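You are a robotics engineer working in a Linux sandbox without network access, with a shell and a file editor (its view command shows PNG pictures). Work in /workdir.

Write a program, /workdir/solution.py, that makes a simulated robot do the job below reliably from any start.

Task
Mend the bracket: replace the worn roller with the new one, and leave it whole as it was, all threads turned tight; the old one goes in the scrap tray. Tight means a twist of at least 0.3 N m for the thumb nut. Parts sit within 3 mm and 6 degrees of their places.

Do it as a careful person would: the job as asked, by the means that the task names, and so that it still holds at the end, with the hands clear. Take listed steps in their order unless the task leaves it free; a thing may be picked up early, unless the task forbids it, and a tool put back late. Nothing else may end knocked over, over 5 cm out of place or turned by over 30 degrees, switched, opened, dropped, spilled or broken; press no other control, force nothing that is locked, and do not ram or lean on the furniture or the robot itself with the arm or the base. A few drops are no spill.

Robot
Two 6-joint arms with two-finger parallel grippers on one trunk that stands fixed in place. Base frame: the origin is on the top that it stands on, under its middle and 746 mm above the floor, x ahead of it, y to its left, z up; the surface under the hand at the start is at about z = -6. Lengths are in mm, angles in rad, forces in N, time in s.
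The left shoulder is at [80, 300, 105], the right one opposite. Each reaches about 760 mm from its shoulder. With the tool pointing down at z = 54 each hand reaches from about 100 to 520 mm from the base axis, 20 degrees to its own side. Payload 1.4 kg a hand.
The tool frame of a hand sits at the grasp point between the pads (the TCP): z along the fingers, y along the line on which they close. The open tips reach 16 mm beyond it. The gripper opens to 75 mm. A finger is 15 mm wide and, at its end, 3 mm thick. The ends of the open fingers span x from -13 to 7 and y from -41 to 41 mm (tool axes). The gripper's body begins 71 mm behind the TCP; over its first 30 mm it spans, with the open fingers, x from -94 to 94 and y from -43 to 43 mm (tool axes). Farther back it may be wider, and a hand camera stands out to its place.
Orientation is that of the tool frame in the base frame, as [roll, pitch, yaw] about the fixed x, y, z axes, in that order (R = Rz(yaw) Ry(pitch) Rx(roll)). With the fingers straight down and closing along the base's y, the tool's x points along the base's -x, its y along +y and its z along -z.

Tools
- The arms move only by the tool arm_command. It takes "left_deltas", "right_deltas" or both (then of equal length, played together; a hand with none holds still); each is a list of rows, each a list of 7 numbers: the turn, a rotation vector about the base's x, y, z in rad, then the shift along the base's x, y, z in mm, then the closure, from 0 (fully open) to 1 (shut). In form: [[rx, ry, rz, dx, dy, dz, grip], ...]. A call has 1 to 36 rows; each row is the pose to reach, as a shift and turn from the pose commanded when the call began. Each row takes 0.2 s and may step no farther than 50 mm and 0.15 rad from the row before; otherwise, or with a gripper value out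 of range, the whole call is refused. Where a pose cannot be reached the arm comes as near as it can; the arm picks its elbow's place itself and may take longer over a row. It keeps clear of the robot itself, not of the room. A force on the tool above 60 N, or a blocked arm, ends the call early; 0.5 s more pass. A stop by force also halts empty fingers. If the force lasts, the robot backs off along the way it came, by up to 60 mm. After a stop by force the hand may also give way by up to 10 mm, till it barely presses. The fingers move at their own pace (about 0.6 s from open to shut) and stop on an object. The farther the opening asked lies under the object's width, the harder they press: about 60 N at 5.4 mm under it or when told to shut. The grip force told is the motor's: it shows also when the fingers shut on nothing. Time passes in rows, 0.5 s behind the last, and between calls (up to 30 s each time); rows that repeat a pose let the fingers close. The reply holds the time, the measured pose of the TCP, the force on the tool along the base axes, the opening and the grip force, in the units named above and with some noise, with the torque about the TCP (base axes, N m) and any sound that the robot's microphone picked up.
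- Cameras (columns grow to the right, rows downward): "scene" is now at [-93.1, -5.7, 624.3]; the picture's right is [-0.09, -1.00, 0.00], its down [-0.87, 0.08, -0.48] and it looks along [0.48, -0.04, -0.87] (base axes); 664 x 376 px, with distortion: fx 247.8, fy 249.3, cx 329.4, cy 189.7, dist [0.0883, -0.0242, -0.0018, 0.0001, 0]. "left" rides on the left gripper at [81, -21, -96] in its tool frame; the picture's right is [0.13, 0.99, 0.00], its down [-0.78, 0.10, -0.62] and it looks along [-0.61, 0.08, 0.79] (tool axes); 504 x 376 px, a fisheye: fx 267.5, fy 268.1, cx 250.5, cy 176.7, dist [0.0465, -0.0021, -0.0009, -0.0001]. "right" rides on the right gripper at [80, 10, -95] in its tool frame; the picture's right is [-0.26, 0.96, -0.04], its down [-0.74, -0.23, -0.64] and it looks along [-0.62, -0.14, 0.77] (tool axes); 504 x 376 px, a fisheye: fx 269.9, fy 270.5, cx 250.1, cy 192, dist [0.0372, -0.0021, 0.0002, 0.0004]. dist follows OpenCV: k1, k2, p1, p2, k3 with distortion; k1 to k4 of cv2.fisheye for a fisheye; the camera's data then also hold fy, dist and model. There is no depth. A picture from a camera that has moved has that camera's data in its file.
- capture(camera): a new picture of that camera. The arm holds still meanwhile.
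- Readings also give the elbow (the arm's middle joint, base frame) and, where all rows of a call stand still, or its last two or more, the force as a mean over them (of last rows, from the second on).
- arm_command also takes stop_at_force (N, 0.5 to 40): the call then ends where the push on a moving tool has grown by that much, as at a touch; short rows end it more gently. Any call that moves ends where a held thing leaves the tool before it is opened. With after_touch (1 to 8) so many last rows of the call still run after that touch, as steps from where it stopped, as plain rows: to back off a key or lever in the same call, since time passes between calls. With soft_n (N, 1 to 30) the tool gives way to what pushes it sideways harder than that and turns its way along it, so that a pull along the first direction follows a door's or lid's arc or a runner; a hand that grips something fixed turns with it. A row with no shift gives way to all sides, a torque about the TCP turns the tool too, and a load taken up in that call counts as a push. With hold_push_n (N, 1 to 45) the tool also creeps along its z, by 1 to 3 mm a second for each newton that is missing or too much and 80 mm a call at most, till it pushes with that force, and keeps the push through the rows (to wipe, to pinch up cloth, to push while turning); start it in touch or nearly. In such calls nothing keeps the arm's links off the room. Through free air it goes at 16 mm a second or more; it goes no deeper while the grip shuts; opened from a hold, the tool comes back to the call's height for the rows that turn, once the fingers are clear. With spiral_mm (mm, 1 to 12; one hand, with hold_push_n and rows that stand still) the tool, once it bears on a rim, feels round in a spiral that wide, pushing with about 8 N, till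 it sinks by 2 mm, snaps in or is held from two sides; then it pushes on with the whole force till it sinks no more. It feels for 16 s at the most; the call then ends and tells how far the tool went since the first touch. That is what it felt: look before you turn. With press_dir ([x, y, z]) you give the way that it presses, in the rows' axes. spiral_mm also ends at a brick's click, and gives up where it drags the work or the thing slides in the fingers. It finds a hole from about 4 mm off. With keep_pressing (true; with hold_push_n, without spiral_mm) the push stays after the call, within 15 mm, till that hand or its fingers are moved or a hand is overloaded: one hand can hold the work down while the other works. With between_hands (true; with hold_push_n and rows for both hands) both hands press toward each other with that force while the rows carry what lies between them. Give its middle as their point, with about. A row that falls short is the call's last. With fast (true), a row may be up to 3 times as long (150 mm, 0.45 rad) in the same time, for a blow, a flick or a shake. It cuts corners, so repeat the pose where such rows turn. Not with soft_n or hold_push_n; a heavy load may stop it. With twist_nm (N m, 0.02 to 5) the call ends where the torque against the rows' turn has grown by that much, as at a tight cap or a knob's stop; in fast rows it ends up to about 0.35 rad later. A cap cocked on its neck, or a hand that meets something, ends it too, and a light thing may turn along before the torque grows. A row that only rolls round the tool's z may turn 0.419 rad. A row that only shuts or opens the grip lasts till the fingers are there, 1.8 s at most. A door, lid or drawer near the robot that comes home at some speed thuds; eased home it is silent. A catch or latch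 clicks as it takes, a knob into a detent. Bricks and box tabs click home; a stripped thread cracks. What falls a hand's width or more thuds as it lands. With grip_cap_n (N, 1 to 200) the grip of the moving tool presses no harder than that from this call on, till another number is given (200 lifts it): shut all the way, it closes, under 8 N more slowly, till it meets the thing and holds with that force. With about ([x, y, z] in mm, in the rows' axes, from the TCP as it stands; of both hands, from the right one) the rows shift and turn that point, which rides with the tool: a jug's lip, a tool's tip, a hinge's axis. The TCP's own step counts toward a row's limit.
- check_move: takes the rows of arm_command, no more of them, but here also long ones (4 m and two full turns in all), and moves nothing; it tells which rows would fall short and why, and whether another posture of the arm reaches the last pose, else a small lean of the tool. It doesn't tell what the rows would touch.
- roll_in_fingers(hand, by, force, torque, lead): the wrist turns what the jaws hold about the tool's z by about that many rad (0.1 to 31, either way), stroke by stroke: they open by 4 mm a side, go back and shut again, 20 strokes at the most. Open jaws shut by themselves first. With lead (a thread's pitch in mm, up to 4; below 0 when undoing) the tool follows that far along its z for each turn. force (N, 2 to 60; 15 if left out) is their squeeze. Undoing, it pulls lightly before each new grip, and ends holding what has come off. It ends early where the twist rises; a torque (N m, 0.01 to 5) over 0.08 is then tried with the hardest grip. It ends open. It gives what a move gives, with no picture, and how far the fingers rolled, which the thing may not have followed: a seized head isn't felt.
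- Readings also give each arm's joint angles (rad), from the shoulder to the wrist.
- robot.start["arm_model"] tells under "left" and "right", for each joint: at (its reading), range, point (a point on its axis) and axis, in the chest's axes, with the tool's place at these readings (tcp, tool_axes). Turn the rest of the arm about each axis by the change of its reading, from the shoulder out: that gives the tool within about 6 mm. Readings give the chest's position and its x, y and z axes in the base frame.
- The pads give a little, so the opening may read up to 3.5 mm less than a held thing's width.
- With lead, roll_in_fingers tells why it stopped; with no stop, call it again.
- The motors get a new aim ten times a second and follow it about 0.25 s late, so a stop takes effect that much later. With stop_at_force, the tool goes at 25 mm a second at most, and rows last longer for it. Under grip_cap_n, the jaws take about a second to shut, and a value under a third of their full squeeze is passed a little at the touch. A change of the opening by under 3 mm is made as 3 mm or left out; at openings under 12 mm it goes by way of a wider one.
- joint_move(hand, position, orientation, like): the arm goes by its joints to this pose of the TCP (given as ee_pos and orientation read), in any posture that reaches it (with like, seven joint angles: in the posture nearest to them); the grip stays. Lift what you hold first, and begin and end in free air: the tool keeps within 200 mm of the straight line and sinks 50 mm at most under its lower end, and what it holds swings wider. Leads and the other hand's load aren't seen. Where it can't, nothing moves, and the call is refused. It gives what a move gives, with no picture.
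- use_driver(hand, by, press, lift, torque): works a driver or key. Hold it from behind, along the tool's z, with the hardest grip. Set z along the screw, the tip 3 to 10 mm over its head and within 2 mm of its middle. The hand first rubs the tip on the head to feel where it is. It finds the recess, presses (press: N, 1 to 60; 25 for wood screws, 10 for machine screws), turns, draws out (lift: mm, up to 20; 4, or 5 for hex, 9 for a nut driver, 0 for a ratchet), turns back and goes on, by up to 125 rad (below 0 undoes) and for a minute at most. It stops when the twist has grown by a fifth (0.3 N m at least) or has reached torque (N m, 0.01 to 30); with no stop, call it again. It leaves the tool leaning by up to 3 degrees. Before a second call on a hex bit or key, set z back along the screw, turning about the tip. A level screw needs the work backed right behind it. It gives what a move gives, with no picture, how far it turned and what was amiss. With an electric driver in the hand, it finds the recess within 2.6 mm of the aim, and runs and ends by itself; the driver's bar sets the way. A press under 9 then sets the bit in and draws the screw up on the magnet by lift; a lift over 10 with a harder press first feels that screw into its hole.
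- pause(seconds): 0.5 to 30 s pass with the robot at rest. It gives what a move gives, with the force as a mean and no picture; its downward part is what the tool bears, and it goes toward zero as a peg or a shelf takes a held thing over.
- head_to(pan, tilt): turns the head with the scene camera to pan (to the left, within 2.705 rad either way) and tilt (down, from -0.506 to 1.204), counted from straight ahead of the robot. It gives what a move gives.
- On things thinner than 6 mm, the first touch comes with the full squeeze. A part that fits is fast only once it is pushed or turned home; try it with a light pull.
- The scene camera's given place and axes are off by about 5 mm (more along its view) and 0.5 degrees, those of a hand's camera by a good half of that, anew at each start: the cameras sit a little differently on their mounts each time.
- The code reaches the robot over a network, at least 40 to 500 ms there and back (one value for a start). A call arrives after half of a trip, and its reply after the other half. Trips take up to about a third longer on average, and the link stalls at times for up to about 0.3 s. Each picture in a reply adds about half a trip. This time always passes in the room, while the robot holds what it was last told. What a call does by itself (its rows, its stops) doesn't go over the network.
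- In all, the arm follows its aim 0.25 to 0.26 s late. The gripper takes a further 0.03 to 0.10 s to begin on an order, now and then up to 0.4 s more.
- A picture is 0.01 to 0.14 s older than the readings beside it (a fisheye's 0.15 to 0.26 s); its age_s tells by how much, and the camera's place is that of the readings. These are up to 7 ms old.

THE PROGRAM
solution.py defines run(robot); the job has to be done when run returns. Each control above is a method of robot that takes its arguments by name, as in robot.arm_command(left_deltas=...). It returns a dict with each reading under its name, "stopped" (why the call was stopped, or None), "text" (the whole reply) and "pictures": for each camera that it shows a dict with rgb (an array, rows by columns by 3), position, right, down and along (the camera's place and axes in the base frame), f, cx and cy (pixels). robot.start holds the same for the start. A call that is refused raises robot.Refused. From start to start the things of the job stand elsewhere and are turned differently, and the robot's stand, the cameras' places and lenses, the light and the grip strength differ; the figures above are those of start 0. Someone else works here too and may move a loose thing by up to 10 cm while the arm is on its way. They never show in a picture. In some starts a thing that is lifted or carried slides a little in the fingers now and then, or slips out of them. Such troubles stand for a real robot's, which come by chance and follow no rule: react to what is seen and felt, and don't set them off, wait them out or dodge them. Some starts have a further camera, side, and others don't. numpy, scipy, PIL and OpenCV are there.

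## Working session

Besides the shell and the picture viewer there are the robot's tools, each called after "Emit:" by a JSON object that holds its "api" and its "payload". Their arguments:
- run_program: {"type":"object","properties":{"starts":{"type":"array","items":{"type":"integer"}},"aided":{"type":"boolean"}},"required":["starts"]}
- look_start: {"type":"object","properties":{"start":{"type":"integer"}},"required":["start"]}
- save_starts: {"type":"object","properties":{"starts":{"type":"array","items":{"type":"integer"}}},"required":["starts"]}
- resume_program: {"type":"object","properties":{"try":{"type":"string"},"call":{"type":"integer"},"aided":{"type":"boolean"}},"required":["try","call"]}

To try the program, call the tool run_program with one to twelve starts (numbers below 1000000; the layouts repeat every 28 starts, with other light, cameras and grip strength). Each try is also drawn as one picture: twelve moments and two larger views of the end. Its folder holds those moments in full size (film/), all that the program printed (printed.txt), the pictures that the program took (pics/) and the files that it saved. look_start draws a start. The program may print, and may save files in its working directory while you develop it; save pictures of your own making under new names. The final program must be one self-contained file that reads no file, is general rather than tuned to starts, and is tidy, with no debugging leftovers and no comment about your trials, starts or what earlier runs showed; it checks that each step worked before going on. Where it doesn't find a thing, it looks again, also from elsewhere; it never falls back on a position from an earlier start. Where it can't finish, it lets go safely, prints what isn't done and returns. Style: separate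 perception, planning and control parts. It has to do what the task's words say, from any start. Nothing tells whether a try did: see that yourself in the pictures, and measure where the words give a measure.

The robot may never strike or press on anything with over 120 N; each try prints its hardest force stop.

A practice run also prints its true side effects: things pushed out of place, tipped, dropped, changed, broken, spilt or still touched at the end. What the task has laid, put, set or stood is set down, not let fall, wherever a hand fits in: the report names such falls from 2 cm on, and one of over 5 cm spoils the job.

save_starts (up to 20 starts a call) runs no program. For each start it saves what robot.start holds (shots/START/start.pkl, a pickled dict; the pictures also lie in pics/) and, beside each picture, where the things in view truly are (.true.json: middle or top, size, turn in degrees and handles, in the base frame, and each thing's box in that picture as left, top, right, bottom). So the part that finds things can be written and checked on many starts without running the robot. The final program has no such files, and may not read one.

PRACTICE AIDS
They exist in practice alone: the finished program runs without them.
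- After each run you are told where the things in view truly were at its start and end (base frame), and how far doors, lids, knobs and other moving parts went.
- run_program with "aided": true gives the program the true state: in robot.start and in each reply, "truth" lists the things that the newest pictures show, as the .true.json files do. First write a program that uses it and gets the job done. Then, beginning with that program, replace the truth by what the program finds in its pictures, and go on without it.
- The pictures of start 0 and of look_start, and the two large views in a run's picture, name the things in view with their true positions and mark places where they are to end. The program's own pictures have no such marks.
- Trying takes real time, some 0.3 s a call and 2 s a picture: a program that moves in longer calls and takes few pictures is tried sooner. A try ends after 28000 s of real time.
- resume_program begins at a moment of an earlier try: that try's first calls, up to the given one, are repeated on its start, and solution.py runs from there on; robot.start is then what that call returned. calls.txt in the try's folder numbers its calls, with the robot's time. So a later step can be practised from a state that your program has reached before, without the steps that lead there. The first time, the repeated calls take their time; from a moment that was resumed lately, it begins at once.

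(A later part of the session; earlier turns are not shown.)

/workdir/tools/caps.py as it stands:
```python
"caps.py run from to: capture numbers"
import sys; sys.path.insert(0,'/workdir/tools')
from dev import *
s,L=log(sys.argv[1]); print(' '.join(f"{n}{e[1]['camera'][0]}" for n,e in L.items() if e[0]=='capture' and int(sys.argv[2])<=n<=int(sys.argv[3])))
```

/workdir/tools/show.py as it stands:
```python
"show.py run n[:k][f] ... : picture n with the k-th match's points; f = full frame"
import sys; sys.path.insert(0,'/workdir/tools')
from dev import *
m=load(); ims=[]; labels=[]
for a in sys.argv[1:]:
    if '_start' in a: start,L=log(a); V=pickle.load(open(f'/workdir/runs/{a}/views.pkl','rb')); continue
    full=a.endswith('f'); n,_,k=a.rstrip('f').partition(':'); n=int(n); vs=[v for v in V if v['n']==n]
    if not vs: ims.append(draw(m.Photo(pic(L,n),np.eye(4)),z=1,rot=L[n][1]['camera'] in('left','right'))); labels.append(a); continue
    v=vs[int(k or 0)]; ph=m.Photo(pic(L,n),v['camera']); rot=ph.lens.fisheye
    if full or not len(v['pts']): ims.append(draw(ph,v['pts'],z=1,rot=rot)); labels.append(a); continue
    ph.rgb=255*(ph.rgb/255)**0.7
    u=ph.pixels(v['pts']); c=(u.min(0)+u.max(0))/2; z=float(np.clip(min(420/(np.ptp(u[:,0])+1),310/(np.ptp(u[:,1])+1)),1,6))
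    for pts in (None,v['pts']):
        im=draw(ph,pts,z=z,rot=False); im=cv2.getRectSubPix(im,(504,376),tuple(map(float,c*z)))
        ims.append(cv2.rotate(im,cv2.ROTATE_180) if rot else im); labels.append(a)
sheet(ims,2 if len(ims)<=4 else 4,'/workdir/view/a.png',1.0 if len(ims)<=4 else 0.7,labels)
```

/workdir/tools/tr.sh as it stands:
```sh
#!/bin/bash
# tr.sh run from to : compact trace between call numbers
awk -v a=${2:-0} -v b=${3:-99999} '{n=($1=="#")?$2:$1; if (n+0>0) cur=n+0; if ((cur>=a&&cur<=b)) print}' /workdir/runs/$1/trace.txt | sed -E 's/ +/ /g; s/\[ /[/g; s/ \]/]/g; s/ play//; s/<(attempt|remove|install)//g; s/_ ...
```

View /workdir/view/a.png

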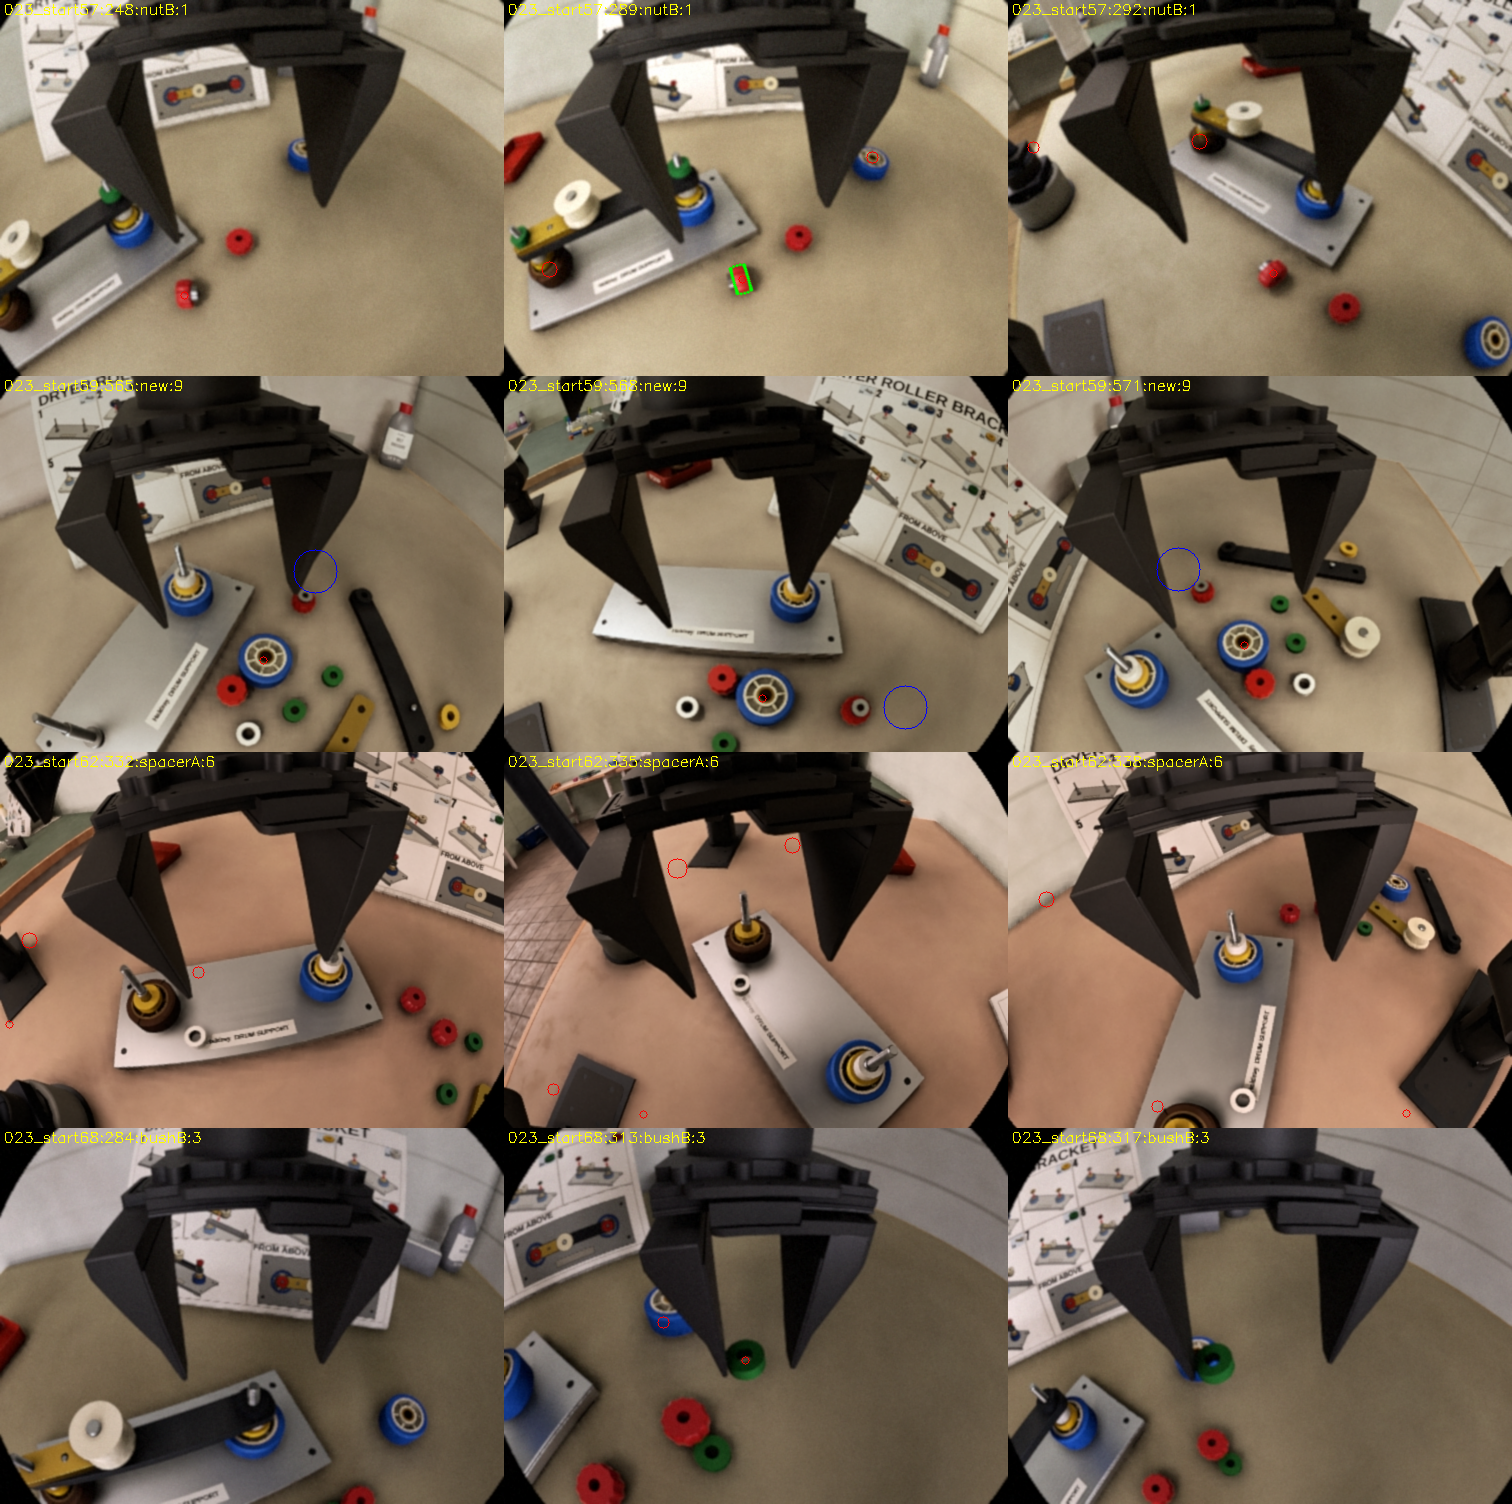

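```bash
cd /workdir; ERR=1 W=200 tools/tr.sh 023_start68 288 318 | grep -v 'fit<fits' | cut -c1-180; python tools/show.py 023_start68 290 292 302 307 2>&1 | tail -3; cat src/d_photo.py | sed -n 60,279p
```

```text
 289 [travel<_dropping<pick_up] r tips [125.7 -104. 78.2] err [0.6 0.9 -2.4 -6. 0.4 -1.9] F [0.1, 0.0, 1.2] Tz 0.0 g 0.0 o 74.5
 290 match [fit<refit] n=47 q=0.88 [0.4 -0.2 -0.1 0. 0. -0.]
 290 spot bush True [270.5 -342.7 -0.3]
 291 [move<pick_up<fetch] r tips [125.7 -105.2 16.8] err [0.4 -0.8 -0.1 0.6 -2.8 -3.] F [-0.9, 1.2, 0.7] Tz 0.02 g 0.1 o 51.8
 292 match [fit<refit] n=44 q=0.79 [-0.2 1.2 -0. -0. -0. 0.]
 292 spot bush True [269.5 -342. -0.3]
 293 [move<pick_up<fetch] r tips [125.9 -105.8 16.5] err [-0.7 -0.4 0.2 2.6 -0.8 2.] F [-0.4, -0.2, 0.3] Tz 0.0 g 0.1 o 36.8
 294 [move<pick_up<fetch] r tips [125.3 -105. 4.6] err [-0.1 0.3 -1.3 -1.5 -3. 1.] F [-0.1, -1.7, 0.9] Tz 0.03 g 0.1 o 36.8
 295 [settle<grip<pick_up] r tips [125.5 -105.4 4.] err [-0.3 -0.2 -0.8 -1.5 -2.9 1.] F [-0.3, 0.2, -0.2] Tz 0.02 g 0.1 o 36.8
 296 [shut<grip<pick_up] r tips [124.7 -104.9 3.1] err [0.5 0.2 0. -1.5 2.1 -0.9] F [-0.2, -1.1, 1.5] Tz 0.01 g 8.9 o 26.6
 297 [open<grip<pick_up] r tips [124.5 -105.4 2.8] err [0.6 -0.3 0.3 -1.5 2.1 -0.9] F [0.8, -0.4, 0.8] Tz 0.01 g 0.3 o 36.8
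 298 [shut<grip<pick_up] r tips [123.3 -104.7 3.6] err [1.9 0.2 -0.5 -1.6 6. -1.8] F [0.2, -0.1, 1.0] Tz -0.02 g 11.4 o 22.0
 299 [move<pick_up<fetch] r tips [123.8 -105.6 22.7] err [1.3 -0.6 1.1 4.5 6.1 -1.] F [0.6, 0.0, -0.8] Tz -0.03 g 13.8 o 19.6 part [125.7 -105.9 18.8]
 301 [travel<_dropping<lay_aside] r tips [196.2 -124.3 137.7] err [0.3 -0.4 0.7 -0.1 2.1 3.2] F [0.2, 0.2, -0.7] Tz -0.01 g 14.4 o 19.6 part [197.9 -123.4 133.7]
 304 [travel<_dropping<lay_aside] r tips [208.7 -165.9 136.2] err [-1.4 0.5 2.2 4.7 4.8 1.7] F [0.2, 0.0, 0.8] Tz -0.01 g 14.2 o 19.6 part [210.4 -164.8 132.2]
 306 [move<set_down<lay_aside] r tips [208.4 -166.6 23.5] err [-0.7 0.2 -0.8 4.5 -2.4 1.8] F [-0.2, 0.0, 0.1] Tz 0.0 g 14.1 o 19.6 part [210. -165.5 19.5]
 307 match [gauge<set_down] n=36 q=0.77 [2. -0.2 -3.2 0.1 -0.4 -0.]
 307 gauge True r tips [207.9 -166.1 23.4] err [-0.6 0.8 -0.8 3.4 -1.8 2.] F [-0.2, 0.0, 0.1] Tz 0.0 g 14.1 o 19.6 part [210. -164.6 18.1]
 308 [move<set_down<lay_aside] r tips [207.7 -166.9 14.2] err [-0.6 0.3 -1.6 3.9 1.1 1.8] F [0.3, 0.6, 0.4] Tz 0.0 g 14.4 o 19.6 part [209.9 -165.4 8.9]
 309 [move<set_down<lay_aside] r tips [206.8 -166.9 6.6] err [0.1 0.8 -5.3 3.9 -1. -1.2] F [-0.3, 1.2, 5.2] Tz 0.06 g 14.8 o 19.6 part [208.9 -165.4 1.4]
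 310 [move<set_down<lay_aside] r tips [206.9 -167.3 6.9] err [0.2 0.4 -3.5 3.9 1. 0.8] F [-0.3, -0.6, 4.6] Tz -0.03 g 14.4 o 19.6 part [209.1 -165.8 1.6]
 311 [open<let_go<release] r tips [207.7 -168.3 6.7] err [0.1 -0.8 -3.4 6.7 -0.9 -3.2] F [-0.3, 0.3, 2.8] Tz -0.03 g 0.0 o 34.6
 312 [move<set_down<lay_aside] r tips [206.7 -169.8 48.5] err [1.8 -1.4 1.3 6.6 8.4 -5.3] F [-0.1, -0.3, -1.1] Tz -0.02 g 0.0 o 34.6
 313 match [fit<refit] n=58 q=0.10 [13.1 1.4 0.3 -0. -0. -0.]
 313 spot bush False 
While trying to take off the bush: the bush didn't stay where it was put
 315 [move<travel<_dropping] r tips [206.8 -168.7 131.1] err [1. -0.6 3.2 6.9 8.5 -5.3] F [-1.1, 1.1, -0.7] Tz 0.0 g 0.0 o 34.6
 316 [travel<_dropping<look_from] r tips [193.1 -176.6 144.1] err [-1.3 -0.4 0.7 4.7 0.9 2.4] F [0.0, -0.1, 0.0] Tz -0.01 g 0.0 o 74.5
 317 spot bush False 
    """A picture and the pose of its camera."""

    def __init__(self, picture, camera):
        self.lens, self.camera = Lens(picture), camera
        self.rgb = cv2.GaussianBlur(np.asarray(picture["rgb"], np.float32), (0, 0), 0.5)
        self.blocked = np.ones(self.rgb.shape[:2], np.uint8)
        self.blocked[5:-5, 5:-5] = 0

    def pixels(self, points):
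        return self.lens.project(apply(inv(self.camera), points))

    def on_level(self, pixels, height):
        """Where the rays through these pixels cross a level plane."""
        rays = self.lens.rays(pixels) @ self.camera[:3, :3].T
        return self.camera[:3, 3] + rays * (height - self.camera[2, 3]) / np.minimum(rays[..., 2:], -1e-3)

    def block(self, corners, margin=4):
        """Leaves out what a convex piece of the robot covers."""
        share = np.linspace(0, 1, 5)[:, None, None, None]
        points = (corners[:, None] * share + corners[None] * (1 - share)).reshape(-1, 3)
        hull = cv2.convexHull(self.pixels(points).clip(-3000, 3000).round().astype(np.int32))
        cv2.fillConvexPoly(self.blocked, hull, 1)
        cv2.polylines(self.blocked, [hull], True, 1, 2 * margin)

    def without(self, hulls):
        """This photo with what some clouds of points cover left out."""
        photo = copy.copy(self)
        photo.blocked = self.blocked.copy()
        for hull in hulls:
            if self.shows(hull).any():
                photo.block(hull[::len(hull) // 30 + 1], 2)
        return photo

    def block_balls(self, centres, radii):
        local = apply(inv(self.camera), centres)
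        depths = norm(local, axis=1) if self.lens.fisheye else local[:, 2]
        for point, radius, depth in zip(local, radii, depths):
            if point[2] > 0.3 * norm(point):
                centre = tuple(int(c) for c in self.lens.project(point))
                cv2.circle(self.blocked, centre, int(self.lens.focal[0] * radius / depth) + 1, 1, -1)

    @staticmethod
    def pick(image, pixels):
        column, row = np.moveaxis(pixels.round().astype(int), -1, 0)
        return image[row.clip(0, image.shape[0] - 1), column.clip(0, image.shape[1] - 1)]

    def shows(self, points):
        return self.pick(self.blocked, self.pixels(points)) == 0

    def tones(self, points, colour):
        """How much of a colour the picture has at each point."""
        return np.log(self.pick(self.rgb, self.pixels(points)) + 12) @ colour

    def unhidden(self, points, model, size, owners=None, margin=0.8):
        """Which of the points neither the robot nor a solid of the model hides."""
        clear, number = self.shows(points), 0
        for solids, pose in model:
            back = inv(pose)
            eye = apply(back, self.camera[:3, 3]) / size
            local = apply(back, points) / size
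            for solid in solids:
                asked = clear if owners is None else clear & (owners != number)
                if not solid.is_mark:
                    clear[np.flatnonzero(asked)[solid.hides(eye, local[asked], margin)]] = False
                number += 1
        return clear

    def edges(self, model, size, others=()):
        """The model's visible edge points, with their outward normals in the picture and tints."""
        columns = []
        for solids, pose in model:
            eye = apply(inv(pose), self.camera[:3, 3]) / size
            for solid in solids:
                points, tangents, outward, seen = solid.outline(eye)
                seen = seen & (solid.tint is not None)
                tint = EITHER if solid.tint is None else solid.tint
                columns.append((apply(pose, points[seen] * size), tangents[seen] @ pose[:3, :3].T,
                                outward[seen] @ pose[:3, :3].T, np.tile(tint, (seen.sum(), 1)),
                                np.full(seen.sum(), len(columns))))
        points, tangents, outward, tints, owners = (np.concatenate(c) for c in zip(*columns))
        keep = self.unhidden(points, list(model) + list(others), size, owners)
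        points, pixels = points[keep], self.pixels(points[keep])
        normals = self.normals(points, tangents[keep])
        sense = (normals * (self.pixels(points + 0.1 * outward[keep]) - pixels)).sum(1)
        return points, normals * np.sign(sense)[:, None], tints[keep]

    def normals(self, points, tangents):
        way = self.pixels(points + 0.1 * tangents) - self.pixels(points)
        return way[:, ::-1] * [1, -1] / (norm(way, axis=1, keepdims=True) + 1e-12)

    @staticmethod
    def contrast(change, tints):
        return np.where(tints.any(-1), (change * tints).sum(-1), norm(change, axis=-1))

    def snap(self, pixels, normals, tints, reach):
        """The likeliest edge along each normal, and a weight from 0 to 1 for it."""
        steps = np.arange(-reach - 1.5, reach + 1.6, 0.5)
        profile = 0
        for side in (-1, 0, 1):
            line = (pixels + side * normals[:, ::-1] * [1, -1])[:, None] + normals[:, None] * steps[:, None]
            profile = profile + cv2.remap(self.rgb, line.astype(np.float32), None, cv2.INTER_CUBIC,
                                          borderMode=cv2.BORDER_REPLICATE) / 3
        response = self.contrast((profile[:, :-4] - profile[:, 4:]) / 2, tints[:, None])
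        before, peak, after, steps = response[:, :-2], response[:, 1:-1], response[:, 2:], steps[3:-3]
        merit = np.sqrt(np.abs(peak)) * np.exp(-(steps / reach) ** 2)
        merit *= (peak >= before) & (peak > after) & (peak > 3.5)
        best = np.arange(len(pixels)), merit.argmax(1)
        found = merit[best] > 0
        between = 0.25 * (before - after)[best] / np.minimum((before - 2 * peak + after)[best], -1e-6)
        shift = (steps[best[1]] + between) * found
        return pixels + normals * shift[:, None], np.minimum(peak[best] / 12, 1) * found

    def slopes(self, points, frame):
        """How the points' pixels move with the six small motions of the frame."""
        return jacobian(lambda six: self.pixels(apply(frame @ nudge(six) @ inv(frame), points)), np.zeros(6))

    def guesses(self, edges_at, frame, doubt, count):
        """A few offsets within the doubt at which the edges lie on the picture's gradients."""
        rows, columns = np.gradient(cv2.GaussianBlur(self.rgb, (0, 0), 2.0), axis=(0, 1))
        gradient = np.stack([columns, rows], -1) * (self.blocked == 0)[..., None, None]
        points, normals, tints = edges_at(np.eye(4))
        random = np.random.default_rng(0)
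        some = random.permutation(len(points))[:160]
        local, normals, tints = apply(inv(frame), points[some]), normals[some], tints[some]
        root = np.linalg.cholesky(doubt)
        best = np.zeros((1, 6))
        for width, many in ((1.2, 3000), (0.3, 1200), (0.1, 800)):
            offsets = np.vstack([best, best[np.arange(many) % len(best)]
                                 + random.normal(0, width, (many, 6)) @ root.T])
            turned = Rotation.from_rotvec(offsets[:, 3:]).as_matrix() @ local.T
            pixels = self.pixels(apply(frame, turned.transpose(0, 2, 1) + offsets[:, None, :3]))
            change = -(self.pick(gradient, pixels) * normals[:, None].astype(np.float32)).sum(-1)
            order = np.argsort(-self.contrast(change, tints).clip(-3, 8).sum(1))[:20]
            best, pixels = offsets[order], pixels[order]
        kept = [0]
        for k in range(1, len(best)):
            if min(np.abs(pixels[k] - pixels[j]).mean() for j in kept) > 2:
                kept.append(k)
        return list(best[kept[:count]])

    def refine(self, edges_at, frame, doubt, offset, reaches):
        prior = inv(doubt)
        for reach in reaches:
            moved = frame @ nudge(offset)
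            points, normals, tints = edges_at(moved @ inv(frame))
            if len(points) < 6:
                return Match(offset, np.zeros((6, 6)), np.zeros(6), np.zeros(len(points)))
            pixels = self.pixels(points)
            found, trust = self.snap(pixels, normals, tints, reach)
            slopes = (self.slopes(points, moved) * normals[..., None]).sum(1)
            wanted = ((found - pixels) * normals).sum(1) + slopes @ offset
            variance = 0.15 + 0.001 * len(points)  # neighbouring edge points share their errors
            for width in (0.6, 0.4, 0.3, 0.3, 0.3):
                miss = wanted - slopes @ offset
                weighted = slopes.T * trust / (1 + (miss / (width * reach)) ** 2) ** 1.5 / variance
                offset = np.linalg.solve(weighted @ slopes + prior, weighted @ wanted)
        return Match(offset, weighted @ slopes, weighted @ wanted, np.sqrt(trust) * (np.abs(miss) < 1.0))

    def match_edges(self, edges_at, frame, doubt, good):
        """Fits edges whose frame is uncertain by the covariance doubt; searches if the fit is not good."""
        best = self.refine(edges_at, frame, doubt, np.zeros(6), (5, 3, 2, 2))
        if best.quality < good and len(edges_at(np.eye(4))[0]) >= 6:
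            for offset in self.guesses(edges_at, frame, doubt, 3):
                other = self.refine(edges_at, frame, doubt, offset, (6, 4, 3, 2, 2))
                best = max(best, other, key=lambda match: match.quality)
        return best

    def match(self, model, size, doubt, others=(), good=1.0):
        """Fits a model, moved as one piece about the frame of its first member."""
        def edges_at(motion):
            return self.edges([(solids, motion @ pose) for solids, pose in model], size, others)
        return self.match_edges(edges_at, model[0][1], doubt, good)


# ======================================================================================
# Perception: the hand in its own camera
# ======================================================================================

TIP = 16.0
FULL_OPENING = 75.0
# Cross sections of a finger in the tool frame: rear and front x, inner and outer y from its pad, z.
FINGER = np.array([(-7.0, 6.06, -0.09, 2.76, 15.95), (-30.1, 5.93, 1.11, 7.6, -10.77),
                   (-59.7, 6.13, 2.65, 21.65, -45.0), (-76.0, 6.2, 3.0, 29.0, -62.0), (-80.0, 6.2, 3.0, 29.0, -75.0)])
PALM = np.array([(x, y, z) for x in (-90, 8) for y in (-70, 70) for z in (-68, -130)], float)


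def hand_pieces(opening):
    """The corners of convex pieces that cover the gripper, in the tool frame."""
    def piece(cuts, side):
        return np.array([(x, side * (opening / 2 + y), cut[4]) for cut in cuts for x in cut[:2] for y in cut[2:4]])
    return [PALM] + [piece(cuts, side) for cuts in (FINGER[:2], FINGER[1:]) for side in (1, -1)]


def finger_outline(opening):
    """Points and tangents on the outline that the open fingers show to their camera."""
    points, tangents = [], []
    for side in (1, -1):
        def corner(cut, x, y):
            return np.array([FINGER[cut, x], side * (opening / 2 + FINGER[cut, y]), FINGER[cut, 4]])
        rear = corner(0, 0, 2)
        chain = [rear + 0.8 * (corner(2, 0, 2) - rear), rear, corner(0, 1, 2), corner(0, 1, 3),
                 corner(1, 1, 3), corner(2, 1, 3)]
        for start, end, count in zip(chain, chain[1:], (24, 4, 1, 12, 20)):
            points += [start + (end - start) * (k + 1) / (count + 1) for k in range(count)]
            tangents += [side * (end - start) / norm(end - start)] * count
    return np.array(points), np.array(tangents)


def find_mount(picture, stated, opening):
    """The camera's true pose in the tool frame, from the fingers' outline, and the fit's quality."""
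    photo = Photo(picture, stated)
    points, tangents = finger_outline(opening)

    def edges_at(motion):
        moved = apply(motion, points)
        return moved, photo.normals(moved, tangents @ motion[:3, :3].T), np.tile(DARK, (len(points), 1))
    match = photo.match_edges(edges_at, stated, spread(2.5, 2.5, 4, 0.004, 0.004, 0.004), 1.1)
    return stated @ inv(nudge(match.offset)), match.quality
```

View /workdir/view/a.png

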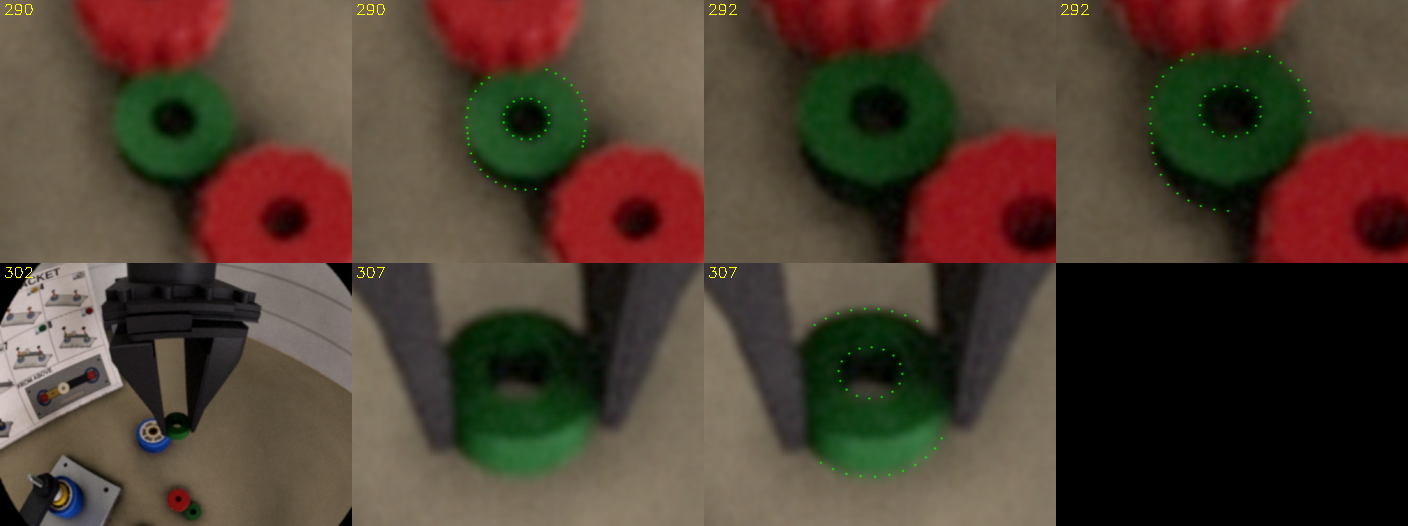

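```bash
cd /workdir; W=170 tools/tr.sh 023_start67 915 1064 | grep -v 'fit<fits' | grep -E 'spot|gauge|shut<grip<pick|push_to|wiggle|height_over|tighten|#' | cut -c1-150 | awk 'NR<40 || /height_over|#/'; python tools/caps.py 023_start68 409 470
```

```text
 918 spot thumb nut True [302.3 -307.8 -1.5]
 921 spot thumb nut True [301.7 -308.3 -2.2]
 923 spot thumb nut True [301.5 -307.7 -2.8]
 926 [shut<grip<pick_up] r tips [173.7 -160.7 5.9] F [0.2, 0.2, 0.3] Tz 0.0 g 16.7 o 28.7
 940 match [gauge<line_up] n=43 q=0.72 [2. -0.5 -2.4 0.1 -2.7 -0.]
 940 gauge True r tips [95. -0.7 131.9] F [-0.3, -0.2, -1.1] Tz -0.01 g 16.1 o 28.7 part [95.4 1.5 121.8]
 942 match [gauge<line_up] n=43 q=0.70 [1. -0.1 -1. -0. -2.1 -0.]
 942 gauge True r tips [95. -2.9 124.2] F [2.7, 1.3, 0.9] Tz 0.01 g 16.3 o 28.7 part [95.3 -1. 114.2]
 947 [move<push_to<slide_down] r tips [94.5 -1.5 118.6] F [-0.9, 0.6, -0.3] Tz -0.03 g 16.1 o 28.7 part [94.7 0.3 108.6]
 948 [push_to<slide_down<put_on_post] r tips [94.2 -1. 115.5] F [1.1, 0.3, 0.0] Tz -0.04 g 15.8 o 28.7 part [94.5 0.8 105.5]
 949 [move<push_to<slide_down] r tips [94.4 -1.2 114.2] F [-0.5, -0.9, 2.9] Tz 0.03 g 15.9 o 28.7 part [94.8 0.7 104.2]
 950 [push_to<slide_down<put_on_post] r tips [94.3 -1.4 113.6] F [-0.1, -0.4, 2.6] Tz 0.01 g 16.7 o 28.7 part [94.6 0.5 103.6]
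 # 1038 arm_command ['stopped in row 3 (right hand): the torque grew by the amount asked; the commanded pose is now the measured one']
 1047 [turn_nut<tighten<screw_on] r tips [95.5 0.2 104.9] F [0.0, -1.2, 0.6] Tz 0.34 g 58.6 o 27.3 part [95.6 -0.1 95.9]
 1048 [turn_nut<tighten<screw_on] r tips [95.1 0.1 105.] F [-0.1, -0.4, 0.7] Tz 0.33 g 58.1 o 27.3 part [95.2 -0.2 96.]
 1049 [turn_nut<tighten<screw_on] r tips [95.2 0.1 104.9] F [0.0, -0.2, 1.2] Tz 0.23 g 57.7 o 27.3 part [95.4 -0.1 95.9]
 1050 [turn_nut<tighten<screw_on] r tips [95.3 0.1 104.9] F [-1.5, 1.0, 0.2] Tz 0.33 g 57.9 o 27.3 part [95.4 -0.1 95.9]
 1051 [turn_nut<tighten<screw_on] r tips [95.3 0.1 104.8] F [-0.2, -1.6, 0.0] Tz 0.28 g 57.6 o 27.3 part [95.4 -0.2 95.8]
 1052 [turn_nut<tighten<screw_on] r tips [95.3 0. 105.] F [0.1, -1.3, 0.0] Tz 0.35 g 57.9 o 27.3 part [95.4 -0.3 96.]
 1053 [turn_nut<tighten<screw_on] r tips [95.3 0. 105.2] F [1.3, -0.3, 0.6] Tz 0.42 g 57.9 o 27.3 part [95.4 -0.3 96.2]
 1054 [turn_nut<tighten<screw_on] r tips [95.5 -0. 105.] F [-0.1, -1.7, 0.6] Tz 0.42 g 57.9 o 27.3 part [95.6 -0.3 96.]
 1055 [turn_nut<tighten<screw_on] r tips [95.4 0.1 105.] F [-0.1, -1.5, 0.4] Tz 0.46 g 58.0 o 27.3 part [95.5 -0.2 96.]
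 1056 [turn_nut<tighten<screw_on] r tips [95.6 0.1 105.2] F [1.4, -0.1, 1.3] Tz 0.49 g 58.0 o 27.3 part [95.7 -0.2 96.2]
 1057 [turn_nut<tighten<screw_on] r tips [96. 0.1 105.5] F [3.3, -0.5, 1.4] Tz 0.62 g 58.0 o 27.3 part [96.1 -0.2 96.5]
 1064 match [match_on_post<height_over_seat] n=50 q=0.62 [-0. -0.3 -5. 0. 0. -0.]
 1064 match [match_on_post<height_over_seat] n=50 q=0.64 [-0. -0.5 -12.4 0.7 0.2 -0.]
409l 412r 415r 418r 421r 422s 425r 428r 431r 434r 437r 440r 442r 444r 446r 448r 449s 452l 456r 460r 463r 464s 466r 468r
```

```bash
cd /workdir; f() { W=170 tools/tr.sh $1 $2 $3 | grep -v 'fit<fits' | grep -E 'spot|shut<|While|#|move<pick_up|settle' | sed 's/ Tz.*g / g /; s/<pick_up<fetch//' | cut -c1-110; echo; }; f 023_start67 293 350; f 023_start59 264 288; f 023_start59 351 410 | grep -v move; python tools/t_disc.py 023_start67:{296,918,923}:nutB:1 023_start68:{327,330,412,415,418,425}:bushB:3 2>&1 | tail -12
```

```text
While trying to take off the thumb nut: the thumb nut slipped out of the fingers
 300 spot thumb nut True [371.7 -215.8 13.]
 303 spot thumb nut True [370.8 -215.2 12.7]
 304 [move] r tips [112.1 -57.1 42.9] F [-1.2, 0.7, 0.5] g 0.1 o 50.8
 305 [settle] r tips [110.8 -57. 40.5] F [-0.9, -0.1, 0.2] g 0.1 o 44.8
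 306 spot thumb nut False 
 310 spot thumb nut True [370.8 -214.7 12.5]
 311 [move] r tips [109.1 -55. 42.3] F [1.9, 1.6, 0.9] g 0.1 o 47.9
 312 spot thumb nut False 
 316 spot thumb nut True [371.2 -214.6 12.3]
 317 [move] r tips [108.9 -56.2 41.4] F [2.4, 0.5, 0.2] g 0.0 o 53.9
 318 spot thumb nut False 
 322 spot thumb nut True [371. -215.7 12.1]
 323 [move] r tips [109.8 -56.9 41.9] F [2.4, 0.5, 1.2] g 0.0 o 53.5
 324 spot thumb nut False 
 328 spot thumb nut True [372.2 -215.6 12.]
 329 [move] r tips [110.7 -55.3 40.9] F [-2.3, -0.9, 0.2] g 0.1 o 51.1
 330 spot thumb nut False 
 334 spot thumb nut True [371.3 -215.8 11.8]
 335 [move] r tips [111.9 -56. 40.5] F [-1.2, 0.1, 0.7] g 0.0 o 53.9
 336 spot thumb nut False 
While trying to take off the thumb nut: the thumb nut isn't where it was seen
 340 spot thumb nut True [372.4 -214.6 11.3]
 341 [move] r tips [109.9 -54.8 40.4] F [2.6, 0.8, 0.7] g 0.0 o 51.1
 342 spot thumb nut False 
 346 spot thumb nut True [371.4 -214.6 11.2]
 347 [move] r tips [110.7 -54.1 39.7] F [2.1, 1.0, 1.0] g 0.0 o 53.9
 348 spot thumb nut True [370.8 -216.2 10.5]
 349 [move] r tips [111.1 -57.1 37.6] F [0.4, 0.2, 0.1] g 0.1 o 42.0
 350 [move] r tips [110.7 -55.8 21.6] F [0.2, 0.2, -0.3] g 0.0 o 42.0

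While trying to take off the bush: the bush slipped out of the fingers
 267 spot bush True [373.9 -300.2 -1.]
 270 spot bush True [374.1 -298.4 -1.2]
 271 [move] r tips [100.8 -78.9 17.4] F [0.0, -0.6, -0.5] g 0.1 o 54.0
 272 spot bush True [373.4 -299.4 -1.4]
 273 [move] r tips [99.5 -79.6 15.] F [1.2, 0.2, -1.0] g 0.0 o 39.0
 274 [move] r tips [98.6 -77.6 11.6] F [-2.6, -1.7, 7.8] g 1.1 o 36.2
 275 [settle<grip<pick_up] r tips [99.6 -76.8 10.8] F [-3.8, -2.6, 10.7] g 1.0 o 36.2
 276 [settle<grip<pick_up] r tips [99.7 -76.7 10.3] F [-6.2, -2.6, 13.0] g 1.5 o 36.2
 277 [settle<grip<pick_up] r tips [100.2 -77.3 10.5] F [-4.9, -1.7, 10.8] g 1.2 o 36.2
 278 [shut<grip<pick_up] r tips [93.7 -77.8 10.7] F [-6.0, -0.5, 10.6] g 3.0 o 18.0
 280 [settle<grip<pick_up] r tips [104.4 -77.5 11.3] F [-3.9, -3.9, 12.3] g 0.2 o 37.0
 281 [settle<grip<pick_up] r tips [104.4 -77.5 11.2] F [-4.1, -2.2, 11.4] g 0.3 o 37.0
 282 [settle<grip<pick_up] r tips [103.6 -77. 10.7] F [-4.0, -1.8, 11.1] g 0.8 o 37.0
 283 [shut<grip<pick_up] r tips [96.6 -76.6 10.6] F [-3.4, 2.3, 5.5] g 0.0 o 19.4
 285 [settle<grip<pick_up] r tips [105.2 -77.1 11.6] F [-2.6, -3.2, 11.8] g 0.1 o 36.8
 286 [settle<grip<pick_up] r tips [105.6 -76.4 11.1] F [-2.2, -3.3, 11.5] g 0.1 o 36.8
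 287 [settle<grip<pick_up] r tips [105.7 -76.4 11.1] F [-3.3, -4.8, 11.9] g 0.0 o 36.8
While trying to take off the bush: something is in the right hand's way

While trying to take off the axle brace: the axle brace slipped out of the fingers
 354 spot axle brace True [333.8 -350.6 10.2]
 357 spot axle brace False 
 361 spot axle brace True [334.1 -349.7 10.]
 364 spot axle brace True [334.4 -349.4 9.3]
 366 spot axle brace False 
 370 spot axle brace False 
 374 spot axle brace True [334.4 -349.4 10.1]
 377 spot axle brace True [333.9 -349.3 9.3]
 379 spot axle brace False 
 383 spot axle brace True [334.4 -349.2 8.4]
 385 spot axle brace False 
 389 spot axle brace True [334.6 -348.9 8.3]
 391 spot axle brace False 
While trying to take off the axle brace: the axle brace isn't where it was seen
 395 spot axle brace True [334.6 -349.7 8.9]
 397 spot axle brace True [334.9 -349.6 9.5]
 400 [settle<grip<pick_up] r tips [97.9 -146.1 11.8] F [0.3, 0.1, 0.4] g 0.0 o 43.0
 401 [shut<grip<pick_up] r tips [98.1 -146.2 11.6] F [-0.7, -0.2, -0.1] g 53.3 o 28.4
 409 [settle<set_down<lay_aside] r tips [115.4 -248.7 4.6] F [-0.8, 0.2, -2.3] g 53.7 o 28.4 part [36.3 -302.6
 410 [settle<set_down<lay_aside] r tips [113.7 -248.7 5.4] F [0.6, 0.7, -2.5] g 54.8 o 28.4 part [34.7 -302.7 

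Traceback (most recent call last):
  File "/workdir/tools/t_disc.py", line 11, in <module>
    ph=at_pic(m,j,L,n); part=[p for p in sc.parts.values() if name.rstrip('AB') in p.name and (p.post==(95 if name[-1]=='B' else -95) if name[-1] in 'AB' else not p.seated)][0]; was=part.pose; part.pose=part.rise=None
  File "/workdir/tools/dev.py", line 34, in at_pic
    side=L[n][1]['camera']; arm=[a for a in j.arms if a.side==side][0]
         ~~~~~~~^^^^^^^^^^
KeyError: 'camera'
```

View /workdir/view/a.png

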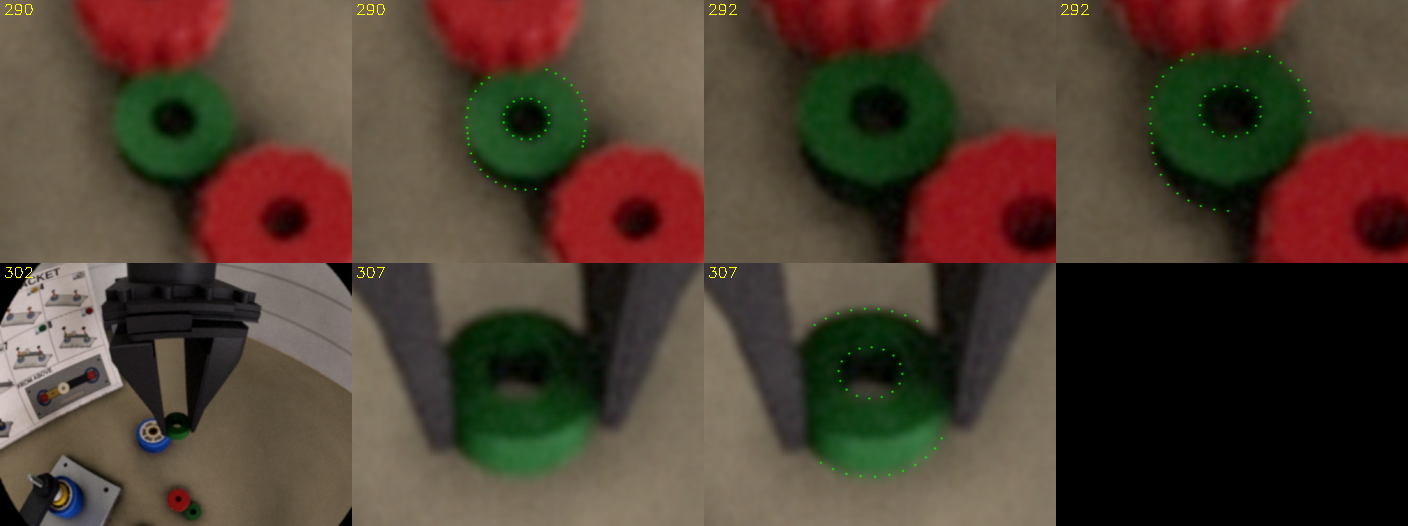

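```bash
cd /workdir; python tools/show.py 023_start67 303 306 923 023_start57 281 285 023_start59 357 364 366 2>&1 | tail -3
```

```text
(no output)
```

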